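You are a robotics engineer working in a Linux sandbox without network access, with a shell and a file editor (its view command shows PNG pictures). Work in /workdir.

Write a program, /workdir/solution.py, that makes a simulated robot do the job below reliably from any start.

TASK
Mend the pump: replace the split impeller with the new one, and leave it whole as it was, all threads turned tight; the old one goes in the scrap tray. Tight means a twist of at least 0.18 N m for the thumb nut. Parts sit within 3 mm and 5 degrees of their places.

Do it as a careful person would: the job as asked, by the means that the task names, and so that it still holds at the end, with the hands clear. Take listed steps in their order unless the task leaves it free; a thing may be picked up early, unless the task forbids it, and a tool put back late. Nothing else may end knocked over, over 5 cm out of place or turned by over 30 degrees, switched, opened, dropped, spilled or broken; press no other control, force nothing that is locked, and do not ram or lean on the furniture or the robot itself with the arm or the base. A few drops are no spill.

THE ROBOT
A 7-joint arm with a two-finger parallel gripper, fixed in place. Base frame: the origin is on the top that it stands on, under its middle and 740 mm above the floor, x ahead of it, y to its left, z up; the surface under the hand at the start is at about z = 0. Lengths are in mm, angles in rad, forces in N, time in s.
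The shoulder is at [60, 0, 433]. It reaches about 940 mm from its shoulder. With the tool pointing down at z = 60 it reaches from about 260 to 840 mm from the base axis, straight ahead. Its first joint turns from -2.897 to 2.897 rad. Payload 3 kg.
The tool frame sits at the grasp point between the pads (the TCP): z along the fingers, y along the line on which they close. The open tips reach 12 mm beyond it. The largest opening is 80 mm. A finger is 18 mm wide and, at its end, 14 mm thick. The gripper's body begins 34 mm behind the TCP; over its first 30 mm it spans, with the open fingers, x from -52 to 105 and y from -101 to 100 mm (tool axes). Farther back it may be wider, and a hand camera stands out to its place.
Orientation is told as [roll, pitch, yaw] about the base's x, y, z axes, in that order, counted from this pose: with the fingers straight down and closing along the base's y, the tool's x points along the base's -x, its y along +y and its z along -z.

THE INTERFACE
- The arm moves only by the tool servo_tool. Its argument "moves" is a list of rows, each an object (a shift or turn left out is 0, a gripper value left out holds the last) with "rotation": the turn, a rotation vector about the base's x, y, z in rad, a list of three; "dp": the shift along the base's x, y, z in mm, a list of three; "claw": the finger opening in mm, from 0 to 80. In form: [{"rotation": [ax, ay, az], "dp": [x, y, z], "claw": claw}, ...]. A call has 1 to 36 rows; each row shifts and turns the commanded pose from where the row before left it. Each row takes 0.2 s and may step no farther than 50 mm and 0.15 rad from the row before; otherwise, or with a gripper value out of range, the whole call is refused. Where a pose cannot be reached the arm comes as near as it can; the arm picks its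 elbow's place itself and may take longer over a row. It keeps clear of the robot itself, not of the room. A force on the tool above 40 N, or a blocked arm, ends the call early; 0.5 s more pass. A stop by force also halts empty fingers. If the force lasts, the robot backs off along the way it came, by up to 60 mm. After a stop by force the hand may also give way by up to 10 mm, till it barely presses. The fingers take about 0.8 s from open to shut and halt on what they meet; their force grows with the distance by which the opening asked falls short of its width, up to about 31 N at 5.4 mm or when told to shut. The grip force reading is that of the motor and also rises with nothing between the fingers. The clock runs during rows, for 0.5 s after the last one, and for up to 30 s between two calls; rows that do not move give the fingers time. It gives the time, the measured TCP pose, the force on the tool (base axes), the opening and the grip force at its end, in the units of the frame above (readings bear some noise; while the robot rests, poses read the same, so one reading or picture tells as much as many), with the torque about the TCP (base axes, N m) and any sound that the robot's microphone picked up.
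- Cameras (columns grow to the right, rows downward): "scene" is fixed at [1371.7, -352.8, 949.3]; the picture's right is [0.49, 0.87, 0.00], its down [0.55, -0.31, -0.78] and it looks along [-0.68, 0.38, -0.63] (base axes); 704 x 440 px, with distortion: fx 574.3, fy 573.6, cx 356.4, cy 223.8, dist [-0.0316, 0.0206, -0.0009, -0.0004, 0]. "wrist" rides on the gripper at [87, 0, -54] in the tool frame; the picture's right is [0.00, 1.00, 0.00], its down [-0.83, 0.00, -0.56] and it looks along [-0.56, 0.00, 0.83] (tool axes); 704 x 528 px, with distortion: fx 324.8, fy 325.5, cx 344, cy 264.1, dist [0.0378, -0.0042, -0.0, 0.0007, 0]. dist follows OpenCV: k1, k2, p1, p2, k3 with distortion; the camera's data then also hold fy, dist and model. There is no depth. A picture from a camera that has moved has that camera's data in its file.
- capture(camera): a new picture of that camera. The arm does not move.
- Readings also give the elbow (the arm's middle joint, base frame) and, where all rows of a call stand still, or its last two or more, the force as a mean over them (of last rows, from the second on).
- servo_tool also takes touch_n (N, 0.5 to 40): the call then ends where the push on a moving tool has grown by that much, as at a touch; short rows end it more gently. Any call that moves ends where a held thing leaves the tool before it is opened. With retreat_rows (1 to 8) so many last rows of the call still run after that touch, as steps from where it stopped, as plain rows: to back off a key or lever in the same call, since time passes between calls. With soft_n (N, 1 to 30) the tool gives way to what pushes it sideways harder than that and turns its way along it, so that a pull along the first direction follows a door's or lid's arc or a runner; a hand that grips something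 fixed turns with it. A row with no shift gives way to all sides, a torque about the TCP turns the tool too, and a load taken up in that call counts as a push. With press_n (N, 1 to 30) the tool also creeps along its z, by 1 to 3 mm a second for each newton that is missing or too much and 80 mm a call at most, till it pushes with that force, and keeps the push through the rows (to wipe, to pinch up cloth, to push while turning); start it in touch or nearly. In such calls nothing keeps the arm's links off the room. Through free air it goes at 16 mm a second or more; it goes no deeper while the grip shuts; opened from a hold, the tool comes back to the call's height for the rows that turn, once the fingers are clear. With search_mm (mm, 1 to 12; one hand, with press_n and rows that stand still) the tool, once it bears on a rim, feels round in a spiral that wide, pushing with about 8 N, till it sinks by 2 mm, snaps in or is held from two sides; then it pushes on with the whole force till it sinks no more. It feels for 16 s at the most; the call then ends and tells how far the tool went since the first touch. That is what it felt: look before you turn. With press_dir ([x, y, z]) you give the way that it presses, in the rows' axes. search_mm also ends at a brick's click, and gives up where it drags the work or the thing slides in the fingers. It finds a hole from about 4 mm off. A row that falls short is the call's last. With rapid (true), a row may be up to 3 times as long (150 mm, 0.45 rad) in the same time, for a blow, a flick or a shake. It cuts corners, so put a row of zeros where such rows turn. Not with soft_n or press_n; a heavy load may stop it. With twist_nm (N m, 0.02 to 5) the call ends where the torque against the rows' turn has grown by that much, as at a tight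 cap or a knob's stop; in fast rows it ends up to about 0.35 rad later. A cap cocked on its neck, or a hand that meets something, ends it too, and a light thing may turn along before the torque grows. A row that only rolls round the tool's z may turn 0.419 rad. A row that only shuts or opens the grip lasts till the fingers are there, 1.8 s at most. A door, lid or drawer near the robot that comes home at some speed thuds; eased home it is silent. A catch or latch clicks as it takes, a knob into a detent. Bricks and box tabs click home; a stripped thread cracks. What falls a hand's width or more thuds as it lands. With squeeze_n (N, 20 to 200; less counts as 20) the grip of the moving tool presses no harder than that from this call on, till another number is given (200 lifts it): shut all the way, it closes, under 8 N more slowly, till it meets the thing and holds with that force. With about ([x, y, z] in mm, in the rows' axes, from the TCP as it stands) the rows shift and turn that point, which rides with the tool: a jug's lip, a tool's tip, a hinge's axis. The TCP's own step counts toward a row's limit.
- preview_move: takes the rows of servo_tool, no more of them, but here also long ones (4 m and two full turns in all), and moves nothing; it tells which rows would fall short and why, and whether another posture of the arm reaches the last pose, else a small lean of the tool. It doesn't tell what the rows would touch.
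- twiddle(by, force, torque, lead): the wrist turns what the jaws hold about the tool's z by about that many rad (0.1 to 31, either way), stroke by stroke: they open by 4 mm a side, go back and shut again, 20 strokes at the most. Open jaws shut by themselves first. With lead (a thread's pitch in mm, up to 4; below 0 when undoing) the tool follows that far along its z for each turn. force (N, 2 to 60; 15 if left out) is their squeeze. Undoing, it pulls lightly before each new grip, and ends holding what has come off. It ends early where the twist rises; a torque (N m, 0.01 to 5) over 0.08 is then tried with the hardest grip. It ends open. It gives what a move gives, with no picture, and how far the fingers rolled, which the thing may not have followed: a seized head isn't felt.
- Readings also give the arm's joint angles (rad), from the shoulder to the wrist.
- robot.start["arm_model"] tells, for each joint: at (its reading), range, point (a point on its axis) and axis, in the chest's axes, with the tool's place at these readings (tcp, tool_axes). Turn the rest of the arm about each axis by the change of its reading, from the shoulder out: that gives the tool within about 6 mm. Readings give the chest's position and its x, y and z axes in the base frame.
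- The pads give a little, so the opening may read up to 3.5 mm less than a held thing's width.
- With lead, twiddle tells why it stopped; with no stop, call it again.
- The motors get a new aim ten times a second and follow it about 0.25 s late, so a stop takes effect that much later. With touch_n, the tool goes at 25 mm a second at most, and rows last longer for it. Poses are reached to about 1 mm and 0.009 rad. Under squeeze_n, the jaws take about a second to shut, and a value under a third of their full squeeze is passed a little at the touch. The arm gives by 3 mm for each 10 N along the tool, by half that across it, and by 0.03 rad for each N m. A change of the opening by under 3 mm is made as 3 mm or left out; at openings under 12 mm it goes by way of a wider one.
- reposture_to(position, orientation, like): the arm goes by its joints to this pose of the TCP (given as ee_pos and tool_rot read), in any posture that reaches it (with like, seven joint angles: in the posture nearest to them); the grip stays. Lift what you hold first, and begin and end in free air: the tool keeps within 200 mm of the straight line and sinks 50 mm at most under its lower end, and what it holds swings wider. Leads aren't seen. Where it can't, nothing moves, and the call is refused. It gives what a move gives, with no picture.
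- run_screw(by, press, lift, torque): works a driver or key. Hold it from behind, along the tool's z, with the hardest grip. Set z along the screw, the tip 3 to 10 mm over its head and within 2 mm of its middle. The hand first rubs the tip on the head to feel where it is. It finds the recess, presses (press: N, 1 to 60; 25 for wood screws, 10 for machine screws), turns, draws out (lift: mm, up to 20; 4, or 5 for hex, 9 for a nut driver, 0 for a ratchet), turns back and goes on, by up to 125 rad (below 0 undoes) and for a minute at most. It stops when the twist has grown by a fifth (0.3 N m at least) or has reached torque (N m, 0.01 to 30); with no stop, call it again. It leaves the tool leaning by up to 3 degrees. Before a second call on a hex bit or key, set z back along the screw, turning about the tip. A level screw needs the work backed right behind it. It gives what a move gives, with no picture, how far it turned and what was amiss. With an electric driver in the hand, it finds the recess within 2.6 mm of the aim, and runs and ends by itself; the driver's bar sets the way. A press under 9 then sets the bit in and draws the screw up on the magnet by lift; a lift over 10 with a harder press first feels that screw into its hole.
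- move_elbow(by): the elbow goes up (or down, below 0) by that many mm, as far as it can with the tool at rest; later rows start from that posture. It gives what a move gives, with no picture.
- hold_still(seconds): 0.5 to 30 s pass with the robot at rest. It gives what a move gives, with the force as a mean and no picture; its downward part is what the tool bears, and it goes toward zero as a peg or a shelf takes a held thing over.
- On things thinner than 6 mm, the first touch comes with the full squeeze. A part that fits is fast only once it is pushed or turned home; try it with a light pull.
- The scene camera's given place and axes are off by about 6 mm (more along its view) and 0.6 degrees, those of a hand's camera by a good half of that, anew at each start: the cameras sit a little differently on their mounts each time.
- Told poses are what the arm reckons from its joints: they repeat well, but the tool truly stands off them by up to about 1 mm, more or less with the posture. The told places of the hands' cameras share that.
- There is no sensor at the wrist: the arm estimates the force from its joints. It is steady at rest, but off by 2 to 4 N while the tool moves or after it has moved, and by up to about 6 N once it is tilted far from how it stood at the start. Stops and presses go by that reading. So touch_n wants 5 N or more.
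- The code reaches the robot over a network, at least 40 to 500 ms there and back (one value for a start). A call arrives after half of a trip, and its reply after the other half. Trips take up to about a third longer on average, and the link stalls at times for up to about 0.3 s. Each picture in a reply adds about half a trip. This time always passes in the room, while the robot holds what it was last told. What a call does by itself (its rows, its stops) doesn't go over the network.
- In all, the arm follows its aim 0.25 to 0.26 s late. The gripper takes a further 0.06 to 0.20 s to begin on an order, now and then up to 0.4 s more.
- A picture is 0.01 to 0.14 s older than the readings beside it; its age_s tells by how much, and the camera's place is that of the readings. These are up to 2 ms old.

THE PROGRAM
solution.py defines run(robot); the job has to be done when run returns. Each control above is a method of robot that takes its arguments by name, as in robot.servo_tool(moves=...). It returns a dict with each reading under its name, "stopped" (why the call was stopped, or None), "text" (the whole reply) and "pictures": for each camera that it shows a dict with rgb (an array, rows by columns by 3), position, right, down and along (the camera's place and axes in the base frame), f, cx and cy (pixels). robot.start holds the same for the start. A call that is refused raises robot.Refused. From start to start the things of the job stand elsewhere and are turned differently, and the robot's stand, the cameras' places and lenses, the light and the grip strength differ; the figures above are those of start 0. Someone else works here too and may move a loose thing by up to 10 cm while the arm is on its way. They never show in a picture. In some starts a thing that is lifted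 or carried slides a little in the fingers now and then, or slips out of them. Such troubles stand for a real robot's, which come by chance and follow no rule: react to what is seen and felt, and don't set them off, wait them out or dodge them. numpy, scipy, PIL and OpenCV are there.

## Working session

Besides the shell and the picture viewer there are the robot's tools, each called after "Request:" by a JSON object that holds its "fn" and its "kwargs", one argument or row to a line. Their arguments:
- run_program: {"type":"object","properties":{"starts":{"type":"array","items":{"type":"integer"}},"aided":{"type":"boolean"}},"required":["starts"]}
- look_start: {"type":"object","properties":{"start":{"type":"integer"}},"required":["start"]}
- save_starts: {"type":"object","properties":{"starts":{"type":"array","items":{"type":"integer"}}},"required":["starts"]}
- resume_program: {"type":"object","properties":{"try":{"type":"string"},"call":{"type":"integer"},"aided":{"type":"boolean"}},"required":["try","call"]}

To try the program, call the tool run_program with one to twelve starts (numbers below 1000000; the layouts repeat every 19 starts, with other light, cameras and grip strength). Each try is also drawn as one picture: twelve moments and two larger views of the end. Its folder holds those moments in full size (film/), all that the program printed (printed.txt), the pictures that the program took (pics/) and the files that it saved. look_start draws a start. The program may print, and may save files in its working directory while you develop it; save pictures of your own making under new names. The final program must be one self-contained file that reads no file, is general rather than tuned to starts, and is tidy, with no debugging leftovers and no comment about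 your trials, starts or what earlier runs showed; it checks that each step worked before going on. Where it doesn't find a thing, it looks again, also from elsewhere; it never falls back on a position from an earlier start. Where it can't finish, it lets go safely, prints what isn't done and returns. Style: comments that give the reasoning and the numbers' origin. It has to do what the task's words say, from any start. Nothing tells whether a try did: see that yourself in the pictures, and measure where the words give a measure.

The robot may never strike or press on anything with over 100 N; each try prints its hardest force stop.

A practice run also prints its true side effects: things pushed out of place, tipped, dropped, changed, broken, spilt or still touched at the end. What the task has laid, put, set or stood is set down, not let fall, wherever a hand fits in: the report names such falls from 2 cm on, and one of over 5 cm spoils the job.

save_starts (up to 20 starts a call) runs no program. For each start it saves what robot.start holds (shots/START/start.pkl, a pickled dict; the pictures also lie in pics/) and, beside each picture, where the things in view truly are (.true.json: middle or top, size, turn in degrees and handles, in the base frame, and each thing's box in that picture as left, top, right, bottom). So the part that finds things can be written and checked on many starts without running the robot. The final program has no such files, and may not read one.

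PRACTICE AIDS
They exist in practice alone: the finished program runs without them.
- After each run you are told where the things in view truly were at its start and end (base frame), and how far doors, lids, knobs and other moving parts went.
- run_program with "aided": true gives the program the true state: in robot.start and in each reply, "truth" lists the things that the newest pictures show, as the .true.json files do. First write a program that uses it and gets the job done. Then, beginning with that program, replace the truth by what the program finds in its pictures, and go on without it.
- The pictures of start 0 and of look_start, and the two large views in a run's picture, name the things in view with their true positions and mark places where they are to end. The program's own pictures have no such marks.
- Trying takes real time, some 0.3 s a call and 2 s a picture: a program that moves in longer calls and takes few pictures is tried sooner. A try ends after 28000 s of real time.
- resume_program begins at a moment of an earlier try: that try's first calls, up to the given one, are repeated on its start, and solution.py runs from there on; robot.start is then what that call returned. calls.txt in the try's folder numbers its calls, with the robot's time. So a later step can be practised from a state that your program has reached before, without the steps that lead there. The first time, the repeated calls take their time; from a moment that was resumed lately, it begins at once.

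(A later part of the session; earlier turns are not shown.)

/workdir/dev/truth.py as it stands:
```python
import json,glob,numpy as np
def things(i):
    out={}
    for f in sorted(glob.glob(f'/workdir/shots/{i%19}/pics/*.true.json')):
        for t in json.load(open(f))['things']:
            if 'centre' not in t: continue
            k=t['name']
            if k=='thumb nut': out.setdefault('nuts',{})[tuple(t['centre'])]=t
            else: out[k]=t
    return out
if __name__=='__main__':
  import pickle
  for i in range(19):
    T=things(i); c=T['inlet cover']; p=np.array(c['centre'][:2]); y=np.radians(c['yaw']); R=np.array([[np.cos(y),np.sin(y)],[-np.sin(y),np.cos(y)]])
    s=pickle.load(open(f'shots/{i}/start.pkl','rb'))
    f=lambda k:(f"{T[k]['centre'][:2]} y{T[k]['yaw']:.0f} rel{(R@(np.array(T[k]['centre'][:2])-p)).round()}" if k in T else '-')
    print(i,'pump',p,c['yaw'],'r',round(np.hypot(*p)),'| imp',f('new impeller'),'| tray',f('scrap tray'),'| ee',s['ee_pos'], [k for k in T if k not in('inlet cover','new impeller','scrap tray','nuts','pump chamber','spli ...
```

```bash
cd /workdir && cat src/10_geometry.py src/20_parts.py
```

```text
"""Mend the drain pump: swap its split impeller for the new one.

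The steps are those of the leaflet. Both thumb nuts are unscrewed; they, the cover and the chamber are set aside;
the split impeller goes into the scrap tray and the new one onto the shaft; then all is put back and turned tight.

Everything is found in the hand camera's pictures: a thing's colour suggests where it is, and a model of its edges
is then fitted there. Each part is looked at again just before it is taken, in the hand, and after it is let go.
A step that fails raises Trouble; the part is then looked for, whichever way up it lies, and the step is repeated.
"""

from collections import namedtuple
from itertools import islice, product

import cv2
import numpy as np
from scipy import ndimage
from scipy.spatial.transform import Rotation

# --------------------------------------------------------------------------
# Poses are 4 x 4 matrices; lengths are in mm and angles in rad.
# --------------------------------------------------------------------------

DEG = np.pi / 180
FINGERS_DOWN = np.diag([-1.0, 1.0, -1.0, 1.0])  # the tool at roll = pitch = yaw = 0


def pose(position=(0, 0, 0), turn=(0, 0, 0)):
    """The pose with this origin and this rotation vector."""
    T = np.eye(4)
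    T[:3, :3] = cv2.Rodrigues(np.array(turn, float))[0]
    T[:3, 3] = position
    return T


def upright(x=0.0, y=0.0, z=0.0, yaw=0.0):
    return pose((x, y, z), (0, 0, yaw))


def inverse(T):
    return np.linalg.inv(T)


def apply(T, points):
    return np.asarray(points, float) @ T[:3, :3].T + T[:3, 3]


def turn_of(T):
    return Rotation.from_matrix(T[:3, :3]).as_rotvec()


def yaw_of(T):
    return np.arctan2(T[1, 0], T[0, 0])


def tilt_of(T):
    return np.arccos(np.clip(T[2, 2], -1, 1))


def lean_of(tool):
    """How far the fingers point away from straight down."""
    return tilt_of(tool @ FINGERS_DOWN)


def levelled(T):
    return upright(*T[:3, 3], yaw_of(T))


def wrap(angle, period=2 * np.pi):
    return (angle + period / 2) % period - period / 2


def shifted(T, shift):
    """T moved along the base's axes."""
    return pose(shift) @ T


def raised(T, by):
    return shifted(T, (0, 0, by))


def backed(tool, by):
    """The tool drawn back along its fingers."""
    return tool @ upright(z=-by)


def gap(A, B):
    """The distance between two poses' origins on the table's plane."""
    return np.hypot(*(A[:2, 3] - B[:2, 3]))


# --------------------------------------------------------------------------
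# Shapes: every part is a few cylinders and boxes, plus lines on its faces.
# --------------------------------------------------------------------------

def circle(radius, z, x=0.0, y=0.0):
    """Points about 1.5 mm apart on a level circle, and their tangents."""
    a = np.linspace(0, 2 * np.pi, int(np.clip(4.1 * radius, 12, 100)), endpoint=False)
    c, s = np.cos(a), np.sin(a)
    return np.c_[x + radius * c, y + radius * s, z + 0 * a], np.c_[-s, c, 0 * a]


def line(a, b):
    """Points about 1.5 mm apart on a line (40 at most), and their tangents."""
    a, b = np.array(a, float), np.array(b, float)
    length = np.linalg.norm(b - a)
    n = int(np.clip(length / 1.53, 1, 40))
    t = (np.arange(n) + 0.5) / n
    return a + np.outer(t, b - a), np.tile((b - a) / length, (n, 1))


def outline(corners, z):
    """The sides of a level polygon."""
    return [line((*a, z), (*b, z)) for a, b in zip(corners, corners[1:] + corners[:1])]


class Solid:
    """A box or a cylinder round its own z. `edges` names those that show in pictures:
    t(op), b(ottom), s(ides)."""

    def __init__(self, round_, frame, half, edges, colour):
        self.round, self.frame, self.half = round_, frame, np.array(half, float)
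        self.edges, self.colour, self.back = edges, colour, inverse(frame)

    def curves(self, eye):
        """Its edges as seen from `eye`: (points, tangents) in the part's frame."""
        a, b, h = self.half
        ends = [z for key, z in (('t', h), ('b', -h)) if key in self.edges]
        if self.round:
            found = [circle(a, z) for z in ends]
            x, y, _ = apply(self.back, eye)
            spread = np.arccos(min(1.0, a / max(np.hypot(x, y), 1e-6)))
            posts = [(a * np.cos(t), a * np.sin(t)) for t in np.arctan2(y, x) + np.array([-spread, spread])]
        else:
            posts = [(a, b), (-a, b), (-a, -b), (a, -b)]
            found = [side for z in ends for side in outline(posts, z)]
        if 's' in self.edges:
            found += [line((*post, -h), (*post, h)) for post in posts]
        return [(apply(self.frame, P), D @ self.frame[:3, :3].T) for P, D in found]

    def corners(self):
        """Points whose hull is the solid."""
        a = np.arange(16) * np.pi / 8
        ring = np.c_[np.cos(a), np.sin(a)] if self.round else [(1, 1), (-1, 1), (-1, -1), (1, -1)]
        return apply(self.frame, np.array([(x, y, z) for x, y in ring for z in (-1, 1)]) * self.half)

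    def hides(self, eye, points):
        """Which points lie behind or inside it. It is shrunk a little, so as not to hide its own edges."""
        o, d = apply(self.back, eye), (points - eye) @ self.back[:3, :3].T + 1e-9
        half = self.half - 0.15
        t1, t2 = (-half - o) / d, (half - o) / d
        enter, leave = np.minimum(t1, t2), np.maximum(t1, t2)
        if self.round:
            a, b = (d[:, :2] ** 2).sum(1), d[:, :2] @ o[:2]
            root = np.sqrt(np.maximum(b * b - a * (o[:2] @ o[:2] - half[0] ** 2), 0))
            enter[:, 0], leave[:, 0] = (-b - root) / a, (-b + root) / a
        return np.maximum(enter.max(1), 0) < np.minimum(leave.min(1), 1)

    def distance(self, points):
        """Signed distance of points in the part's frame from its surface."""
        q = np.abs(points @ self.back[:3, :3].T + self.back[:3, 3])
        if self.round:
            q[..., 0], q[..., 1] = np.hypot(q[..., 0], q[..., 1]), -1e6
        q -= self.half
        return np.linalg.norm(np.maximum(q, 0), axis=-1) + np.minimum(q.max(-1), 0)

    def skin(self, step):
        """Points about `step` apart on its surface, its edges included."""
        grid = np.stack(np.meshgrid(*[np.linspace(-1, 1, int(np.ceil(2 * h / step)) + 1) for h in self.half]), -1)
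        P = grid.reshape(-1, 3)
        P = P[np.abs(P).max(1) > 0.999]
        if self.round:  # draw each square of the grid in to a circle
            P[:, :2] *= (np.abs(P[:, :2]).max(1) / np.maximum(np.hypot(P[:, 0], P[:, 1]), 1e-9))[:, None]
        return apply(self.frame, P * self.half)


def cylinder(radius, z0, z1, at=np.eye(4), edges='tbs', colour=None):
    return Solid(True, at @ upright(z=(z0 + z1) / 2), (radius, radius, (z1 - z0) / 2), edges, colour)


def box(low, high, at=np.eye(4), edges='tbs', colour=None):
    low, high = np.array(low, float), np.array(high, float)
    return Solid(False, at @ pose((low + high) / 2), (high - low) / 2, edges, colour)


class Shape:
    def __init__(self, solids, marks=()):
        self.solids, self.marks = list(solids), list(marks)

    def at(self, T):
        return Shape([Solid(s.round, T @ s.frame, s.half, s.edges, s.colour) for s in self.solids],
                     [(apply(T, P), D @ T[:3, :3].T) for P, D in self.marks])

    def __add__(self, other):
        return Shape(self.solids + other.solids, self.marks + other.marks)

    def curves(self, eye):
        found = self.marks + [c for s in self.solids if s.edges for c in s.curves(eye)]
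        return np.vstack([P for P, _ in found]), np.vstack([D for _, D in found])

    def corners(self):
        return np.vstack([s.corners() for s in self.solids])

    def hides(self, eye, points):
        hidden = np.zeros(len(points), bool)
        for s in self.solids:
            hidden |= s.hides(eye, points)
        return hidden

    def distance(self, points):
        return np.min([s.distance(points) for s in self.solids], axis=0)

    def skin(self, step):
        return np.vstack([s.skin(step) for s in self.solids])


NOTHING = Shape([])


# --------------------------------------------------------------------------
# The things of the job. Sizes were measured on the parts in the hand camera.
# Each stands on z = 0 of its own frame; the pump's x points out of its outlet.
# --------------------------------------------------------------------------

# Colours are told against the table's, so that the light's colour and strength drop out:
# log(red / green), log(blue / green), log brightness; then how far hue and brightness stray in shade.
WOOD = (0.0, 0.0, 0.0, 0.11, 0.85)
RED = (0.8, 0.2, -0.7, 0.3, 1.2)
BLUE = (-0.41, 0.45, -0.65, 0.17, 0.9)
PALE = (-0.14, 0.27, -0.2, 0.11, 0.9)
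GREY = (-0.18, 0.31, -0.45, 0.14, 0.85)
DARK = (-0.19, 0.34, -0.9, 0.12, 0.6)
CREAM = (-0.12, 0.17, -0.15, 0.08, 0.95)
BROWN = (0.078, -0.02, -0.95, 0.07, 1.1)  # only its redness tells it from wood in shade

STUDS = [upright(yaw=a) @ upright(40) for a in (45 * DEG, 225 * DEG)]
STUD_TIP = 114.5
PITCH = 1.0  # of the studs' right-hand thread
LEAD = PITCH / (2 * np.pi)  # a nut's travel for each rad
THREAD = 6.0  # a nut comes free of the thread so far above its seat


def ears(height, colour):
    """The two bored ears by which the chamber and the cover sit on the studs."""
    return Shape([cylinder(9, 0, height, stud, colour=colour) for stud in STUDS]
                 + [box((-14, -4, 0), (-8.5, 4, height), stud, edges='') for stud in STUDS],
                 [circle(4.5, height, *stud[:2, 3]) for stud in STUDS])


def impeller(colour):
    return Shape([cylinder(18, 0, 3.1, edges='tb', colour=colour), cylinder(7, 1, 21.3, edges='s', colour=colour),
                  cylinder(6.3, 20, 22, edges='t')]
                 + [box((5, -1, 3.1), (18, 1, 13.4), upright(yaw=k * 60 * DEG)) for k in range(6)], [circle(3.3, 0)])


ARROW = [(44.9, -9.3), (63.2, -9.3), (63.2, -15.2), (76.5, -6.1), (63.2, 3.0), (63.2, -2.9), (44.9, -2.9)]
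MOTOR = Shape(
    [box((-80, -55, 0), (80, 55, 9), edges='t', colour=BLUE),
     box((-37, -31, 8), (37, 31, 25), edges=''), box((-36, -25, 8), (34, 25, 63), edges=''),
     cylinder(32, 63, 70, edges='t'), cylinder(12.7, 70, 73, edges=''), cylinder(3, 73, 86.4, edges='t')]
    + [solid for stud in STUDS for solid in (cylinder(9, 63, 70.6, stud, edges='t'),
                                             cylinder(2.95, 70, 113, stud, edges='s'),
                                             cylinder(2, 110, STUD_TIP, stud, edges='t'))],
    [circle(3.35, 11.7, x, y) for x in (-70, 70) for y in (-45, 45)]  # the plate's screws
    + [circle(22.2, 70.5), circle(24.6, 70.5)] + outline(ARROW, 9.1))  # the sealing ring, the arrow

OUTLET = pose((0, 0, 13.3), (0, 90 * DEG, 0))
CHAMBER = ears(26, GREY) + Shape(
    [cylinder(26, 0, 26, colour=GREY), cylinder(9.1, 20, 44.6, OUTLET, edges='s', colour=GREY),
     cylinder(9.7, 44.6, 49.4, OUTLET)], [circle(11.9, 26)])
COVER = ears(6, CREAM) + Shape(
    [cylinder(26, 0, 6, colour=CREAM), cylinder(13.1, 2, 17, edges='s', colour=CREAM),
     cylinder(13.85, 17, 19, edges='t'), cylinder(12.7, 17, 21, edges='t')], [circle(10, 21)])
NUT = Shape([cylinder(8.6, 0, 3.5, edges='tb'), cylinder(6.95, 1, 22, edges='s', colour=RED),
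             cylinder(13.1, 21.2, 31.8, colour=RED)])
WHOLE_PUMP = (MOTOR + CHAMBER.at(upright(z=70)) + COVER.at(upright(z=96))
              + NUT.at(STUDS[0] @ upright(z=102)) + NUT.at(STUDS[1] @ upright(z=102)))

TRAY = Shape([box((-60, -45, 0), (60, 45, 4), edges='', colour=DARK)]
             + [box(low, high, upright(yaw=a), edges='', colour=DARK) for a in (0, np.pi)
                for low, high in (((-58, 45, 0), (58, 49.5, 29.5)), ((60, -43, 0), (64.5, 43, 29.5)))],
             [line(*apply(upright(yaw=a), ends)) for a in (0, np.pi)  # the rim, without its round corners
              for ends in ([(-52, 50, 30), (52, 50, 30)], [(65, -37, 30), (65, 37, 30)])])
TRAY_FLOOR = 4.0

# The leaflet is an A3 card that leans back on a foot; its frame is at the middle of its lower edge.
LEAFLET_CARD = pose((0, 0, 1.5), (62 * DEG, 0, 0))
LEAFLET = Shape([box((-210, 0, -3), (210, 299, 0), LEAFLET_CARD, edges='t', colour=PALE),
                 box((-210, 5, 0), (210, 193, 3), edges='')])

# The robot's own plate overhangs the table; on it stand a post and the arm, which keeps clear of itself.
STAND = Shape([box((-215, -135, 0), (155, 225, 105)), cylinder(35, 105, 700, upright(-160, 165))])
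ARM_FOOT = Shape([cylinder(95, 105, 520, upright(50))])


def fingers(opening, spare=0.0):
    """The two fingers in the tool's frame, `spare` larger than they are."""
    y = opening / 2
    return Shape([box(np.subtract(low, spare), np.add(high, spare), upright(yaw=a), edges='') for a in (0, np.pi)
                  for low, high in (((-9.5, y + 1, -11), (9.5, y + 15, 12)), ((-11, y + 4, -40), (11, y + 31, -11)))])


# The rest of the hand, in the tool's frame: body, flange, camera, the box opposite the camera, and the last joint.
PALM = Shape([box((-32, -102, -104), (32, 102, -35)), box((-44, -95, -150), (44, 95, -104)),
              box((30, -22, -88), (118, 22, -38)), box((-53, -20, -80), (-30, 20, -38)), cylinder(55, -295, -150)])
```

```bash
cd /workdir && cat dev/load.py; ls runs | tail -30; grep -n "" runs/046_start228/log.txt | sed -n 150,230p | cut -c1-220
```

```text
import sys,glob,pickle,json,time
sys.path.insert(0,'/workdir/dev')
for _f in sorted(glob.glob('/workdir/src/[1-8]*.py')): exec(compile(open(_f).read(),_f,'exec'))
from truth import things
np.set_printoptions(precision=2,suppress=True,linewidth=200)
def tool_of(r): return pose(r['ee_pos'],Rotation.from_euler('xyz',r['tool_rot']).as_rotvec())@FINGERS_DOWN
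def true_pose(t): return upright(*t['centre'][:2],yaw=t['yaw']*DEG)
def survey_files(): return sorted(glob.glob('/workdir/runs/01[456]_start*/survey.pkl'),key=lambda f:int(f.split('start')[1].split('/')[0])%19)
def load_survey(f,mount=np.eye(4)):
    d=pickle.load(open(f,'rb')); n=int(f.split('start')[1].split('/')[0]); T={}
    for l in d['log']:
        for t in l['truth']:
            if 'centre' in t: T[t['name']]=t
    return n,d,[View(l['pic'],fingers(l['w'],2.5).at(l['tool']),mount) for l in d['log']],T
041_start221
041_start222
041_start223
042_start222
043_start216
044_start1024
044_start1025
044_start1026
044_start1027
044_start1028
044_start1029
044_start1030
044_start1031
044_start1032
044_start1033
044_start1034
044_start1035
045_start1034
046_start224
046_start225
046_start226
046_start227
046_start228
046_start229
046_start230
046_start231
046_start232
046_start233
046_start234
046_start235
150:    stroke(thumb nut) -> 6.11
151:      >92  10 [0. 0. 0.]  -> [522.3, 116.6, 137.2] [0.0, -0.003, -0.574] w 42.8 F [-0.1, 1.8, -0.3] Mz 0.14 q3 -0.433 q5 0.583 q7 0.401
152:      >93  10 [-0.5  0.8  0.3]  -> [520.9, 116.8, 137.5] [-0.002, 0.001, 2.644] w 24.8 F [-3.2, -1.3, -2.3] Mz 0.18 q3 0.173 q5 -0.244 q7 -2.218
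153:    stroke(thumb nut) -> 6.62
154:    >94  3 [0. 0. 6.] {'touch_n': 12} -> [521.7, 118.1, 144.4] [-0.005, 0.002, 2.639] w 24.8 F [0.0, 2.1, -1.4] Mz 0.0 q3 0.183 q5 -0.232 q7 -2.22
155:    >95  2 [0. 0. 8.] {'touch_n': 16} -> [521.4, 117.8, 151.9] [-0.003, 0.002, 2.635] w 24.8 F [-1.0, 1.4, -1.8] Mz 0.13 q3 0.194 q5 -0.222 q7 -2.227
156:  park(thumb nut) call 95 t 252.5
157:    choose_goal(.) -> [385. 155.   0.] yaw -160.0 tilt 0.0
158:    carry(thumb nut, [385. 155.   0.] yaw -160.0 tilt 0.0, 70) call 95 t 252.5
159:      >96  7 [-68.2  18.6  20. ]  -> [453.5, 136.2, 172.0] [-0.005, -0.004, 2.407] w 24.8 F [1.5, -0.4, 1.9] Mz 0.0 q3 0.222 q5 -0.15 q7 -1.969
160:      >97  1 [0. 0. 0.]  -> [453.5, 136.2, 172.0] [-0.003, -0.004, 2.407] w 31.0 F [1.5, -0.4, 2.0] Mz 0.0 q3 0.222 q5 -0.15 q7 -1.969 ## heard: thud
161:      >98  4 [0. 0. 0.]  -> [453.5, 136.2, 172.0] [-0.003, -0.004, 2.407] w 0.0 F [1.5, -0.3, 2.1] Mz 0.01 q3 0.222 q5 -0.15 q7 -1.969
162:      TEST DROP thumb nut at [453.5 136.2 172. ]
163:      !! TROUBLE test drop
164:back_off(thumb nut) call 98 t 257.9
165:  >99  2 [ 0. -0.  8.] {'touch_n': 20} -> [453.4, 136.2, 180.0] [-0.005, -0.002, 2.408] w 0.0 F [0.0, 0.9, -2.4] Mz 0.21 q3 0.237 q5 -0.129 q7 -1.984
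166:search(thumb nut) call 99 t 258.9
167:  >100  14 [ 1.6 -1.2  0. ]  -> [454.8, 135.2, 179.9] [0.004, -0.002, -2.856] w 0.0 F [0.9, 1.8, 0.3] Mz 0.13 q3 0.4 q5 -0.262 q7 -2.906
168:  LOOK 15 (call 101) T: inlet cover [550.0, 145.0] z [96.0, 117.0] yaw 0.0 tilt 0
169:  >102  18 [ 0.2 -0.2  0.1]  -> [455.1, 135.3, 179.7] [0.002, 0.002, 1.901] w 0.0 F [0.9, 2.1, -0.7] Mz 0.04 q3 0.175 q5 -0.112 q7 -1.489
170:  LOOK 16 (call 103) T: inlet cover [550.0, 145.0] z [96.0, 117.0] yaw 0.0 tilt 0
171:  >104  18 [-0.1 -0.3  0.3]  -> [455.0, 135.0, 179.8] [-0.005, 0.0, 0.326] w 0.0 F [-1.0, 2.1, -0.4] Mz 0.22 q3 -0.113 q5 0.047 q7 -0.028
172:  LOOK 17 (call 105) T: inlet cover [550.0, 145.0] z [96.0, 117.0] yaw 0.0 tilt 0
173:  >106  18 [0.  0.  0.2]  -> [454.7, 135.2, 180.1] [0.0, -0.003, -1.218] w 0.0 F [-1.2, 2.7, 1.1] Mz 0.06 q3 -0.337 q5 0.199 q7 1.407
174:  LOOK 18 (call 107) T: inlet cover [550.0, 145.0] z [96.0, 117.0] yaw 0.0 tilt 0
175:  SPOT thumb nut views 4 fallen True -> True [458.3 141.5   6.4] yaw 68.8 tilt 48.5 cpu 5.5 | T [551.0, 4.0, 16.0] yaw -158.0 tilt 0 | T [467.0, 150.0, 17.0] yaw -151.0 tilt 49
176:    ~fit 0.77 moved [-0.6  1.  -0.2] [0. 0. 0.]
177:  match(thumb nut) -> [550.5   4.9  -0.2] yaw 20.0 tilt 0.0
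178:    ~fit 0.82 moved [-0.   0.1 -0.4] [-0.   0.  -0.4]
179:    ~fit 0.82 moved [-0.  -0.  -0.2] [0. 0. 0.]
180:    ~fit 0.59 moved [ 0.1 -0.  -0.1] [ 0.   0.  -1.8]
181:    ~fit 0.60 moved [ 0.  -0.1 -0.1] [-0.   0.   2.4]
182:  match(new impeller) -> [421.6  57.7  -0.5] yaw 52.5 tilt 0.0
183:take_off(thumb nut) call 107 t 276.6
184:take_off(inlet cover) call 107 t 276.6
185:  pick(inlet cover, ()) call 107 t 276.6
186:    reach(inlet cover, .) call 107 t 276.6
187:      choose_grasp(inlet cover) -> [ 0.  0. 20.] yaw -165.0 tilt 180.0 w 26.5
188:      >108  1 [0. 0. 0.]  -> [454.7, 135.2, 180.0] [0.0, -0.003, -1.218] w 43.6 F [-1.3, 2.7, 1.1] Mz 0.05 q3 -0.337 q5 0.199 q7 1.407
189:      >109  17 [ 95.4  10.5 -19.5]  -> [550.5, 146.1, 160.6] [0.002, 0.006, 0.26] w 43.6 F [-1.0, 2.3, 2.2] Mz 0.19 q3 -0.073 q5 0.08 q7 -0.03
190:      LOOK 19 (call 110) T: inlet cover [550.0, 145.0] z [96.0, 117.0] yaw 0.0 tilt 0
191:      ~fit 0.86 moved [-0.  -0.1  0.2] [0. 0. 0.]
192:      >111  3 [ -0.5  -0.6 -14.9]  -> [550.3, 145.4, 146.2] [-0.004, -0.002, 0.26] w 43.6 F [-2.3, 2.1, 1.1] Mz 0.03 q3 -0.073 q5 0.079 q7 -0.026
193:      >112  8 [ -0.3   0.1 -30.5] {'touch_n': 12} -> [550.0, 145.7, 115.3] [-0.004, -0.002, 0.26] w 43.6 F [0.0, 2.3, 2.0] Mz 0.18 q3 -0.059 q5 0.089 q7 -0.033
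194:      LOOK 20 (call 113) T: inlet cover [550.0, 145.0] z [96.0, 117.0] yaw 0.0 tilt 0
195:      ~fit 0.79 moved [-0.1  0.1  0.1] [ 0.   0.  -0.1]
196:      >114  3 [-0.1 -0.   0.5]  -> [550.1, 145.7, 115.6] [0.009, -0.002, 0.269] w 43.6 F [0.9, 2.1, -0.5] Mz 0.12 q3 -0.042 q5 0.098 q7 -0.058
197:    >115  1 [0. 0. 0.]  -> [550.3, 145.7, 116.4] [0.009, -0.002, 0.269] w 24.5 F [1.2, 1.2, 1.6] Mz 0.18 q3 -0.042 q5 0.098 q7 -0.056
198:    >116  7 [ 0.   0.  24.5] {'touch_n': 16} -> [549.8, 145.3, 140.7] [0.009, -0.002, 0.269] w 24.5 F [-1.3, 1.6, -2.1] Mz 0.15 q3 -0.051 q5 0.089 q7 -0.051
199:  park(inlet cover) call 116 t 297.6
200:    choose_goal(.) -> [655.  10.   0.] yaw -20.0 tilt 0.0
201:    carry(inlet cover, [655.  10.   0.] yaw -20.0 tilt 0.0, 70) call 116 t 297.6
202:      >117  19 [ 105.5 -135.4  -50.1]  -> [655.6, 10.2, 90.7] [0.003, -0.001, -0.082] w 24.5 F [-0.2, 2.4, 1.0] Mz 0.1 q3 -0.112 q5 0.187 q7 -0.03
203:      LOOK 21 (call 118) T: inlet cover [655.0, 10.0] z [69.0, 92.0] yaw -20.0 tilt 2
204:      ~fit 0.67 moved [ 0.2  0.6 -0.5] [0.1 0.6 0.5]
205:    match(inlet cover) -> [655.4  10.7  69.6] yaw -19.6 tilt 0.7
206:    ~fit 0.67 moved [-0.  -0.  -0.1] [-0.  -0.   0.2]
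207:    IN HAND [ 0.1  0.4 21.2] change [-0.3  0.6  0.6] [-0.  -0.  -0.7]
208:    is_clear(.) -> True
209:    set_down(inlet cover, .) call 118 t 302.7
210:      choose_goal(.) -> [655.  10.   0.] yaw -20.0 tilt 0.0
211:      >119  7 [ -0.6  -0.8 -55.5]  -> [655.7, 9.4, 35.1] [0.014, 0.003, -0.09] w 24.5 F [-0.2, 1.6, 1.5] Mz 0.14 q3 -0.079 q5 0.208 q7 -0.045
212:      >120  7 [ -0.7  -0.  -15.4] {'touch_n': 12} -> [655.9, 10.2, 21.2] [0.011, -0.007, -0.091] w 24.5 F [-2.0, 2.1, 2.0] Mz 0.14 q3 -0.075 q5 0.209 q7 -0.044
213:      let_go(inlet cover) call 120 t 307.4
214:        >121  2 [0. 0. 1.]  -> [654.4, 9.4, 21.1] [0.011, -0.007, -0.091] w 43.6 F [0.2, 1.9, -0.8] Mz 0.2 q3 -0.075 q5 0.209 q7 -0.045
215:        >122  4 [-0.4 -0.5 45. ]  -> [654.7, 9.5, 65.9] [0.01, -0.007, -0.089] w 43.6 F [0.9, 1.2, -1.1] Mz 0.1 q3 -0.091 q5 0.199 q7 -0.037
216:        LOOK 22 (call 123) T: inlet cover [654.0, 9.0] z [0.0, 21.0] yaw -20.0 tilt 0
217:        ~fit 0.78 moved [-1.7 -0.1 -0.2] [ 0.   0.  -0.1]
218:      match(inlet cover) -> [653.3   9.9  -0.2] yaw -20.1 tilt 0.0
219:take_off(pump chamber) call 123 t 310.2
220:  pick(pump chamber, ()) call 123 t 310.2
221:    reach(pump chamber, .) call 123 t 310.2
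222:      choose_grasp(pump chamber) -> [ 0.  0. 22.] yaw -135.0 tilt 180.0 w 52
223:      >124  1 [0. 0. 0.]  -> [654.7, 9.5, 65.7] [0.011, -0.007, -0.091] w 68.8 F [0.9, 1.1, -1.2] Mz 0.11 q3 -0.091 q5 0.199 q7 -0.037
224:      >125  14 [-104.8  136.2   71.1]  -> [549.5, 145.2, 137.1] [-0.007, 0.0, 0.784] w 68.8 F [1.3, 1.3, -0.5] Mz 0.16 q3 0.019 q5 -0.044 q7 -0.461
225:      LOOK 23 (call 126) T: split impeller [550.0, 145.0] z [73.0, 95.0] yaw 0.0 tilt 0
226:      ~fit 0.79 moved [ 0.2 -0.5 -0.2] [ 0.   0.  -0.3]
227:      >127  3 [  0.6  -0.1 -15.5]  -> [549.8, 145.5, 121.4] [0.002, 0.002, 0.775] w 68.8 F [-1.1, 1.4, -0.5] Mz 0.12 q3 0.024 q5 -0.037 q7 -0.461
228:      >128  8 [  0.3  -0.4 -29.8] {'touch_n': 12} -> [549.7, 146.1, 91.5] [0.002, 0.003, 0.775] w 68.8 F [2.1, 1.6, -0.3] Mz 0.11 q3 0.019 q5 -0.042 q7 -0.456
229:      LOOK 24 (call 129) T: split impeller [550.0, 145.0] z [73.0, 95.0] yaw 0.0 tilt 0
230:      ~fit 0.72 moved [ 0.1 -0.   0.2] [ 0.  -0.  -0.1]
```

```bash
cd /workdir && cat src/30_vision.py
```

```text
# --------------------------------------------------------------------------
# Seeing
# --------------------------------------------------------------------------

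TONE = np.float32([[1, -1, 0], [0, -1, 1], [1 / 3] * 3]).T  # from the logs of red, green and blue to a colour


class View:
    """A picture with its camera's pose and lens. `hand` is what of the robot shows in it."""

    def __init__(self, picture, hand=NOTHING, mount=np.eye(4), wood=None):
        axes = np.array([picture[key] for key in ('right', 'down', 'along')]).T
        self.camera = pose(picture['position'], Rotation.from_matrix(axes).as_rotvec()) @ mount
        self.lens = np.array([[picture['f'], 0, picture['cx']], [0, picture['fy'], picture['cy']], [0, 0, 1]])
        self.distortion = np.array(picture['dist'], float)
        rgb = picture['rgb'].astype(np.float32)
        self.size = np.array(rgb.shape[1::-1])
        self.image = cv2.GaussianBlur(rgb, (0, 0), 0.6)  # just enough to calm the grain
        self.hand, self.open = hand, ~self.silhouette(hand)
        smooth = cv2.GaussianBlur(rgb, (0, 0), 1.0)
        self.logs, self.burnt = np.log(smooth + 4), smooth > 248
        self.wood, self.likenesses = self.table_tone(wood), {}

    @property
    def eye(self):
        return self.camera[:3, 3]

    def table_tone(self, known):
        """The table is the yellowest large area within reach: start there and move to the nearest mode."""
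        v, u = np.mgrid[0:self.size[1]:6, 0:self.size[0]:6].reshape(2, -1)
        near = np.linalg.norm(self.onto(np.c_[u, v], 0), axis=1) < 1000
        tones = self.logs[v, u][near & self.open[v, u] & ~self.burnt[v, u].any(1)] @ TONE
        mode = known
        if known is None:
            mode = np.median(tones[tones[:, 1] <= np.percentile(tones[:, 1], 25)], axis=0)
        for _ in range(4):
            alike = np.linalg.norm((tones - mode)[:, :2], axis=1) < 0.06
            if alike.sum() > 200:
                mode = np.median(tones[alike], axis=0)
        return mode.astype(np.float32)

    def project(self, points, camera=None):
        q = apply(inverse(self.camera if camera is None else camera), points)
        x, y = (q[..., k] / np.maximum(q[..., 2], 1e-3) for k in (0, 1))
        k1, k2, p1, p2, k3 = self.distortion
        r = np.minimum(x * x + y * y, 3)  # the lens's polynomial holds only within the picture
        gain = 1 + r * (k1 + r * (k2 + r * k3)) + 2 * (p1 * y + p2 * x).clip(-0.1, 0.1)
        return np.stack([x * gain + p2 * r, y * gain + p1 * r], -1) * self.lens.diagonal()[:2] + self.lens[:2, 2]

    def onto(self, pixels, z):
        """Where the rays of these pixels meet the level plane at height z."""
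        flat = cv2.undistortPoints(np.array(pixels, float).reshape(-1, 1, 2), self.lens, self.distortion)[:, 0]
        rays = np.c_[flat, np.ones(len(flat))] @ self.camera[:3, :3].T
        return self.eye + rays * ((z - self.eye[2]) / np.minimum(rays[:, 2:], -1e-3))

    def sample(self, image, points):
        """The image's values at these places; NaN for those out of view or behind the hand."""
        uv = self.project(points)
        u, v = np.moveaxis(np.rint(uv.clip(0, self.size - 1)).astype(int), -1, 0)
        return np.where(((uv >= 0) & (uv <= self.size - 1)).all(-1) & self.open[v, u], image[v, u], np.nan)

    def silhouette(self, shape, rim=0):
        mask = np.zeros(self.size[::-1], np.uint8)
        for solid in shape.solids:
            corners = self.project(solid.corners()).clip(-5000, 5000)
            cv2.fillConvexPoly(mask, cv2.convexHull(np.rint(corners * 8).astype(np.int32)), 1, shift=3)
        return (cv2.dilate(mask, np.ones((2 * rim + 1, 2 * rim + 1))) if rim else mask) > 0

    def likeness(self, colour):
        """From 0 to 1, how near each pixel is to this colour. A burnt-out
        channel may really be up to a quarter brighter, if that suits the colour."""
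        if colour not in self.likenesses:
            tone = self.wood + np.float32(colour[:3])
            levels = self.logs - np.float32([tone[0], 0, tone[1]])  # all three alike where the hue is right
            logs = self.logs + self.burnt * np.minimum(levels.max(2, keepdims=True) - levels, 0.22)
            off = np.square((logs @ TONE - tone) / np.float32(colour[3:4] + colour[3:]))
            self.likenesses[colour] = np.exp(-np.square(off.sum(2)))
        return self.likenesses[colour]

    def edges_near(self, pixels, normals, reach):
        """For each pixel: how far along its normal the likeliest edge within `reach` lies, and its contrast."""
        steps = np.arange(-reach - 1, reach + 1.01, 0.5)
        profile = 0
        for side in (-1, 0, 1):  # averaged over three lines side by side
            at = (pixels + side * normals[:, ::-1] * (-1, 1))[:, None] + steps[:, None] * normals[:, None]
            profile = profile + cv2.remap(self.image, at.astype(np.float32), None, cv2.INTER_LINEAR) / 3
        slope = np.linalg.norm(profile[:, 2:] - profile[:, :-2], axis=2)
        before, here, after, steps = slope[:, :-2], slope[:, 1:-1], slope[:, 2:], steps[2:-2]
        merit = (here >= before) * (here >= after) * np.sqrt(here) * np.exp(-(steps / reach) ** 2)
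        best = np.arange(len(pixels)), merit.argmax(1)
        a, b, c = before[best], here[best], after[best]
        return steps[best[1]] + 0.25 * (a - c) / np.minimum(a - 2 * b + c, -1e-6), b * (merit[best] > 0)

    def match_edges(self, shape, others, reach):
        """The shape's visible edge points, with their normals in the picture, their offsets to the
        picture's edges, and a weight from 0 (grain) to 1 (a clear edge)."""
        points, tangents = shape.curves(self.eye)
        pixels = self.project(points)
        along = self.project(points + 0.1 * tangents) - pixels
        length = np.linalg.norm(along, axis=1)
        keep = ((pixels > 5) & (pixels < self.size - 6)).all(1) & (length > 0.3 * np.median(length))
        keep[keep] = ~(shape + others + self.hand).hides(self.eye, points[keep])
        if not keep.any():
            return np.zeros((0, 3)), np.zeros((0, 2)), np.zeros(0), np.zeros(0)
        normals = along[keep, ::-1] * (1, -1) / length[keep, None]
        offsets, contrast = self.edges_near(pixels[keep], normals, reach)
        return points[keep], normals, offsets, np.clip((contrast - 2.5) / 6, 0, 1)


def best_first(rated):
    """Sorts tuples that begin with a rating."""
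    return sorted(rated, key=lambda item: -item[0])


def fit(shape, guess, spread, views, others=NOTHING, reaches=(8, 5, 3, 2, 1.5), axes=None, mount_spread=None):
    """Move a shape from `guess` till its edges lie on the pictures' edges.

    `spread` is how far off the guess may be: three shifts and three turns, along the base's axes or those
    of the pose `axes`. `reaches` is how many pixels each round looks for edges. With `mount_spread` the
    camera's seat on the hand is fitted as well. Returns the pose, the share of its edges that were
    found, and the seat's error."""
    axes = pose(guess[:3, 3]) if axes is None else axes
    sigma = np.r_[spread, [] if mount_spread is None else mount_spread]
    x = np.zeros(len(sigma))  # the unknowns, in units of their spreads

    def state(x):
        step = np.r_[x * sigma, np.zeros(6)]
        return axes @ pose(step[:3], step[3:6]) @ inverse(axes) @ guess, pose(step[6:9], step[9:12])

    cameras = [view.camera for view in views]
    for reach in reaches:
        (T, mount), slopes, offsets, weights = state(x), [], [], []
        nearby = [state(x + 1e-3 * unit) for unit in np.eye(len(x))]
        for view, camera in zip(views, cameras):
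            view.camera = camera @ mount
            points, normals, offset, weight = view.match_edges(shape.at(T), others, reach)
            own, pixels = apply(inverse(T), points), view.project(points)
            slopes.append(np.stack([((view.project(apply(U, own), camera @ m) - pixels) * normals).sum(1) / 1e-3
                                    for U, m in nearby], 1))
            offsets.append(offset)
            weights.append(weight)
            view.camera = camera
        J, offsets, weights = np.vstack(slopes), np.concatenate(offsets), np.concatenate(weights)
        step = np.zeros(len(x))
        for _ in range(6):  # reweighted least squares: edges of other things get little say
            w = weights / (1 + (3 * (J @ step - offsets) / reach) ** 2) ** 2
            step = np.linalg.solve((J.T * w) @ J + np.eye(len(x)), (J.T * w) @ offsets - x)
        x += step
    T, mount = state(x)
    found = (weights * (np.abs(J @ step - offsets) < 0.9)).sum() / max(len(weights), 40)
    return T, found, mount


def colour_match(shape, views, others=NOTHING):
    """From 0 to 1, how well the visible faces have the shape's colours; each colour counts alike."""
    scores = []
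    for colour in {solid.colour for solid in shape.solids} - {None}:
        points = Shape([solid for solid in shape.solids if solid.colour == colour]).skin(6)
        values = np.array([view.sample(view.likeness(colour), points) for view in views])
        values[np.array([(shape + others).hides(view.eye, points) for view in views])] = np.nan
        scores.append(np.nansum(values) / max(np.isfinite(values).sum(), 5))
    return np.prod(scores) ** (1 / len(scores))


def pump_guesses(views):
    """Poses at which the whole pump may stand, best first: wherever two red spots are as far apart as
    its two knobs. The leaflet shows such spots too, so each guess is rated by the pump's colours."""
    guesses = []
    for view in views:
        _, _, stats, centres = cv2.connectedComponentsWithStats((view.likeness(RED) > 0.5).astype(np.uint8))
        spots = view.onto(centres, 124)[:, :2]  # the height of the red of a seated nut
        area = stats[:, 4] * (np.linalg.norm(view.onto(centres, 124) - view.eye, axis=1) / view.lens[0, 0]) ** 2
        spots = spots[(area > 150) & (area < 1500) & (np.linalg.norm(spots, axis=1) < 1000)]  # a nut: 400 to 700 mm^2
        for a in spots:
            for b in spots:
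                if abs(np.linalg.norm(a - b) - 80) < 16:
                    guesses.append(upright(*(a + b) / 2, yaw=np.arctan2(*(a - b)[::-1]) - 45 * DEG))
    return best_first((colour_match(WHOLE_PUMP.at(T), views), T) for T in guesses)


# A plan of the table in square cells, as far as the arm reaches.
CELL = 5.0
PLAN = np.stack(np.meshgrid(*2 * [np.arange(-950, 951, CELL)], 0.0), -1)[:, :, 0]


def footprint(points):
    """The cells of PLAN that lie under these points."""
    cells = np.zeros(PLAN.shape[:2], bool)
    cells[tuple(np.rint((points[:, 1::-1] - PLAN[0, 0, :2]) / CELL).astype(int).clip(0, len(PLAN) - 1).T)] = True
    return cells


def looks_of(colour, points, views, known):
    """Per view, how near each place looks to the colour; NaN where it is out of sight or behind a known thing."""
    return np.array([view.sample(np.where(view.silhouette(known, 3), np.nan, view.likeness(colour)), points)
                     for view in views])


def bare_table(views):
    """The cells of PLAN that show wood from at least one side, and the whole top, which is their hull."""
    patches, _ = ndimage.label(ndimage.binary_opening((looks_of(WOOD, PLAN, views, NOTHING) > 0.5).any(0)))
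    bare = patches == 1 + np.bincount(patches.ravel(), minlength=2)[1:].argmax()
    top = np.zeros(bare.shape, np.uint8)
    if bare.any():
        cv2.fillConvexPoly(top, cv2.convexHull(cv2.findNonZero(bare.astype(np.uint8))), 1)
    return bare, ndimage.binary_erosion(top, iterations=3)


def clutter(views, known):
    """Points on whatever else stands on the table. Each cell that never shows wood is built up as long as no
    view sees the table through it, and one shows something that is not known (or none can see it at all)."""
    def is_filled(points):
        looks = looks_of(WOOD, points, views, known)
        return (looks <= 0.5).any(0) & ~(looks > 0.5).any(0)

    standing, points = ndimage.binary_opening(is_filled(PLAN), np.ones((3, 3))), []
    for z in np.arange(15.0, 300, 15):
        below = standing.copy()
        level = PLAN[below] + (0, 0, z)
        standing[below] = is_filled(level) | np.isnan(looks_of(WOOD, level, views, NOTHING)).all(0)
        points.append(PLAN[below & ~ndimage.binary_erosion(standing, border_value=1)] + (0, 0, z))
    return np.vstack(points)


def find_leaflet(views, bare, top):
    """The leaflet's pose, or None. Its lower edge has bare table before it and none behind it;
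    its whole outline then has wood just outside and none just inside."""
    x, y = np.meshgrid(*2 * [np.arange(-43, 44) * CELL])
    guesses = []
    for yaw in np.arange(0, 360, 3) * DEG:
        u, v = np.abs(x * np.cos(yaw) + y * np.sin(yaw)), y * np.cos(yaw) - x * np.sin(yaw)
        strips = (bare, (u < 210) & (abs(v + 9) < 7)), (top & ~bare, (u < 210) & (abs(v - 13) < 11))
        score = sum(cv2.filter2D(np.float32(cells), -1, strip / strip.sum()) for cells, strip in strips)
        guesses.append((score.max(), upright(*PLAN[np.unravel_index(score.argmax(), score.shape)], yaw)))
    rims = [np.vstack([P[::4] for P, _ in outline([(-u, -v), (u, -v), (u, 299 + v), (-u, 299 + v)], 0)])
            for u, v in ((213, 3), (207, -3))]
    for _, T in best_first(guesses)[:10]:
        for steps in ((12, 3, 0.015), (3, 1.5, 0.004)):
            near = [T @ upright(u, v, 0, yaw) for u, v, yaw in np.mgrid[-8:9, -4:5, -3:4].reshape(3, -1).T * steps]
            outside, inside = (looks_of(WOOD, np.array([apply(U @ LEAFLET_CARD, rim) for U in near]), views, NOTHING)
                               for rim in rims)
            T = near[np.nansum(outside - 2 * inside, axis=(0, 2)).argmax()]
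        T, found, _ = fit(LEAFLET, T, (3, 3, 1, 0.01, 0.01, 0.01), views, reaches=(6, 6, 4, 3, 2))
        if found > 0.5 and colour_match(LEAFLET.at(T), views) > 0.4:
            return T
    return None


def slide_over(view, shape, evidence):
    """Slide the shape's outline over a picture of evidence for it. Returns how well it fills
    the best place near by (inside less around, up to 1), and by how many pixels it has to move."""
    inside = view.silhouette(shape).astype(np.uint8)
    u, v, w, h = cv2.boundingRect(inside)
    if w * h < 30:
        return 0.0, np.zeros(2)
    rim, play = 2 + (w + h) // 20, (w + h) // 5
    inside = np.pad(inside[v:v + h, u:u + w], rim)
    around = cv2.dilate(inside, np.ones((2 * rim + 1, 2 * rim + 1))) - inside
    window = cv2.warpAffine(evidence, np.float32([[1, 0, rim + play - u], [0, 1, rim + play - v]]),
                            (w + 2 * (rim + play), h + 2 * (rim + play)), flags=cv2.INTER_NEAREST, borderValue=np.nan)
    pattern = np.float32(inside / inside.sum() - around / around.sum())
    _, score, _, at = cv2.minMaxLoc(cv2.matchTemplate(np.nan_to_num(window, nan=0.4), pattern, cv2.TM_CCORR))
    return score, np.subtract(at, play)


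def meet(views, pixels, z, spread):
    """The point that these pixels show, if it lies within about `spread` of height z."""
    at, above = (np.array([view.onto(pixel, z + up)[0] for view, pixel in zip(views, pixels)]) for up in (0, 1))
    slope = above - at
    apart, spreading = at - at.mean(0), slope - slope.mean(0)
    rise = -(apart * spreading).sum() / ((spreading ** 2).sum() + (2 / spread) ** 2)  # a ray is good to 2 mm
    return (at + rise * slope).mean(0)


def try_outline(thing, T, spread, evidence):
    """Shift a pose to where its outline best fills the pictures of evidence, one for each view: (score, pose)."""
    shape, middle = thing.shape.at(T), apply(T, thing.middle)
    scores, moves = zip(*(slide_over(view, shape, picture) for view, picture in evidence.items()))
    pixels = [view.project(middle) + move for view, move in zip(evidence, moves)]
    return np.mean(scores), shifted(T, meet(list(evidence), pixels, middle[2], spread) - middle)


def refine_outline(thing, guess, spread, evidence):
    """Turn a guess about its middle by ever smaller steps, as long as its outline gains."""
    for step in np.array([10, 10, 5, 5]) * DEG:
        for turn in np.vstack([np.eye(3), -np.eye(3)]) * step:
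            T = guess[1] @ pose(thing.middle, turn) @ pose(-thing.middle)
            guess = best_first([guess, try_outline(thing, T, spread, evidence)])[0]
    return guess


def outline_guesses(thing, lies, spread, area, views, known, blind):
    """Where in `area` a thing may be, if it lies about as in one of `lies`: (score, pose), best first.

    Its colour speaks for it; so, if less, does all that is neither wood nor a `known` thing; and what
    `blind` covers tells nothing. Blobs of its size are picked on the plan, and tried with its outline
    in the views that show them best."""
    evidence = {}
    for view in views:
        strange = (1 - view.likeness(WOOD)) * ~view.silhouette(known, 3)
        evidence[view] = np.maximum(view.likeness(thing.colour), 0.7 * strange)
        evidence[view][view.silhouette(blind, 3) | ~view.open] = np.nan
    level = PLAN + (0, 0, apply(lies[0], thing.middle)[2])
    looks = np.array([view.sample(evidence[view], level) for view in views])
    plan = np.nansum(looks, axis=0) / np.maximum(np.isfinite(looks).sum(0), 1)
    blobs = np.subtract(*(ndimage.gaussian_filter(plan, share * thing.radius / CELL) for share in (0.5, 1.1)))
    peaks = np.argwhere((blobs == ndimage.maximum_filter(blobs, 7)) & (blobs > 0.06) & area)
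    guesses = []
    for cell in sorted(map(tuple, peaks), key=lambda cell: -blobs[cell])[:6]:
        square = level[cell] + np.mgrid[-1:2, -1:2, :1].reshape(3, -1).T * thing.radius
        shown = {view: np.isfinite(view.sample(evidence[view], square)).sum() for view in views}
        ranked = sorted(views, key=lambda view: (-shown[view], np.linalg.norm(view.eye - level[cell])))
        best = {view: evidence[view] for view in ranked[:3] if shown[view] >= shown[ranked[0]] - 2}
        here = best_first(try_outline(thing, shifted(lie, PLAN[cell]), spread, best) for lie in lies)[:6]
        if here[0][0] > 0.2 and colour_match(thing.shape.at(here[0][1]), views, known) > 0.08:
            flat = np.sin(tilt_of(lies[0])) < 0.01
            guesses += here if flat else [refine_outline(thing, guess, spread, best) for guess in here[:4]]
    return best_first(guess for guess in guesses if guess[0] > 0.2)
```

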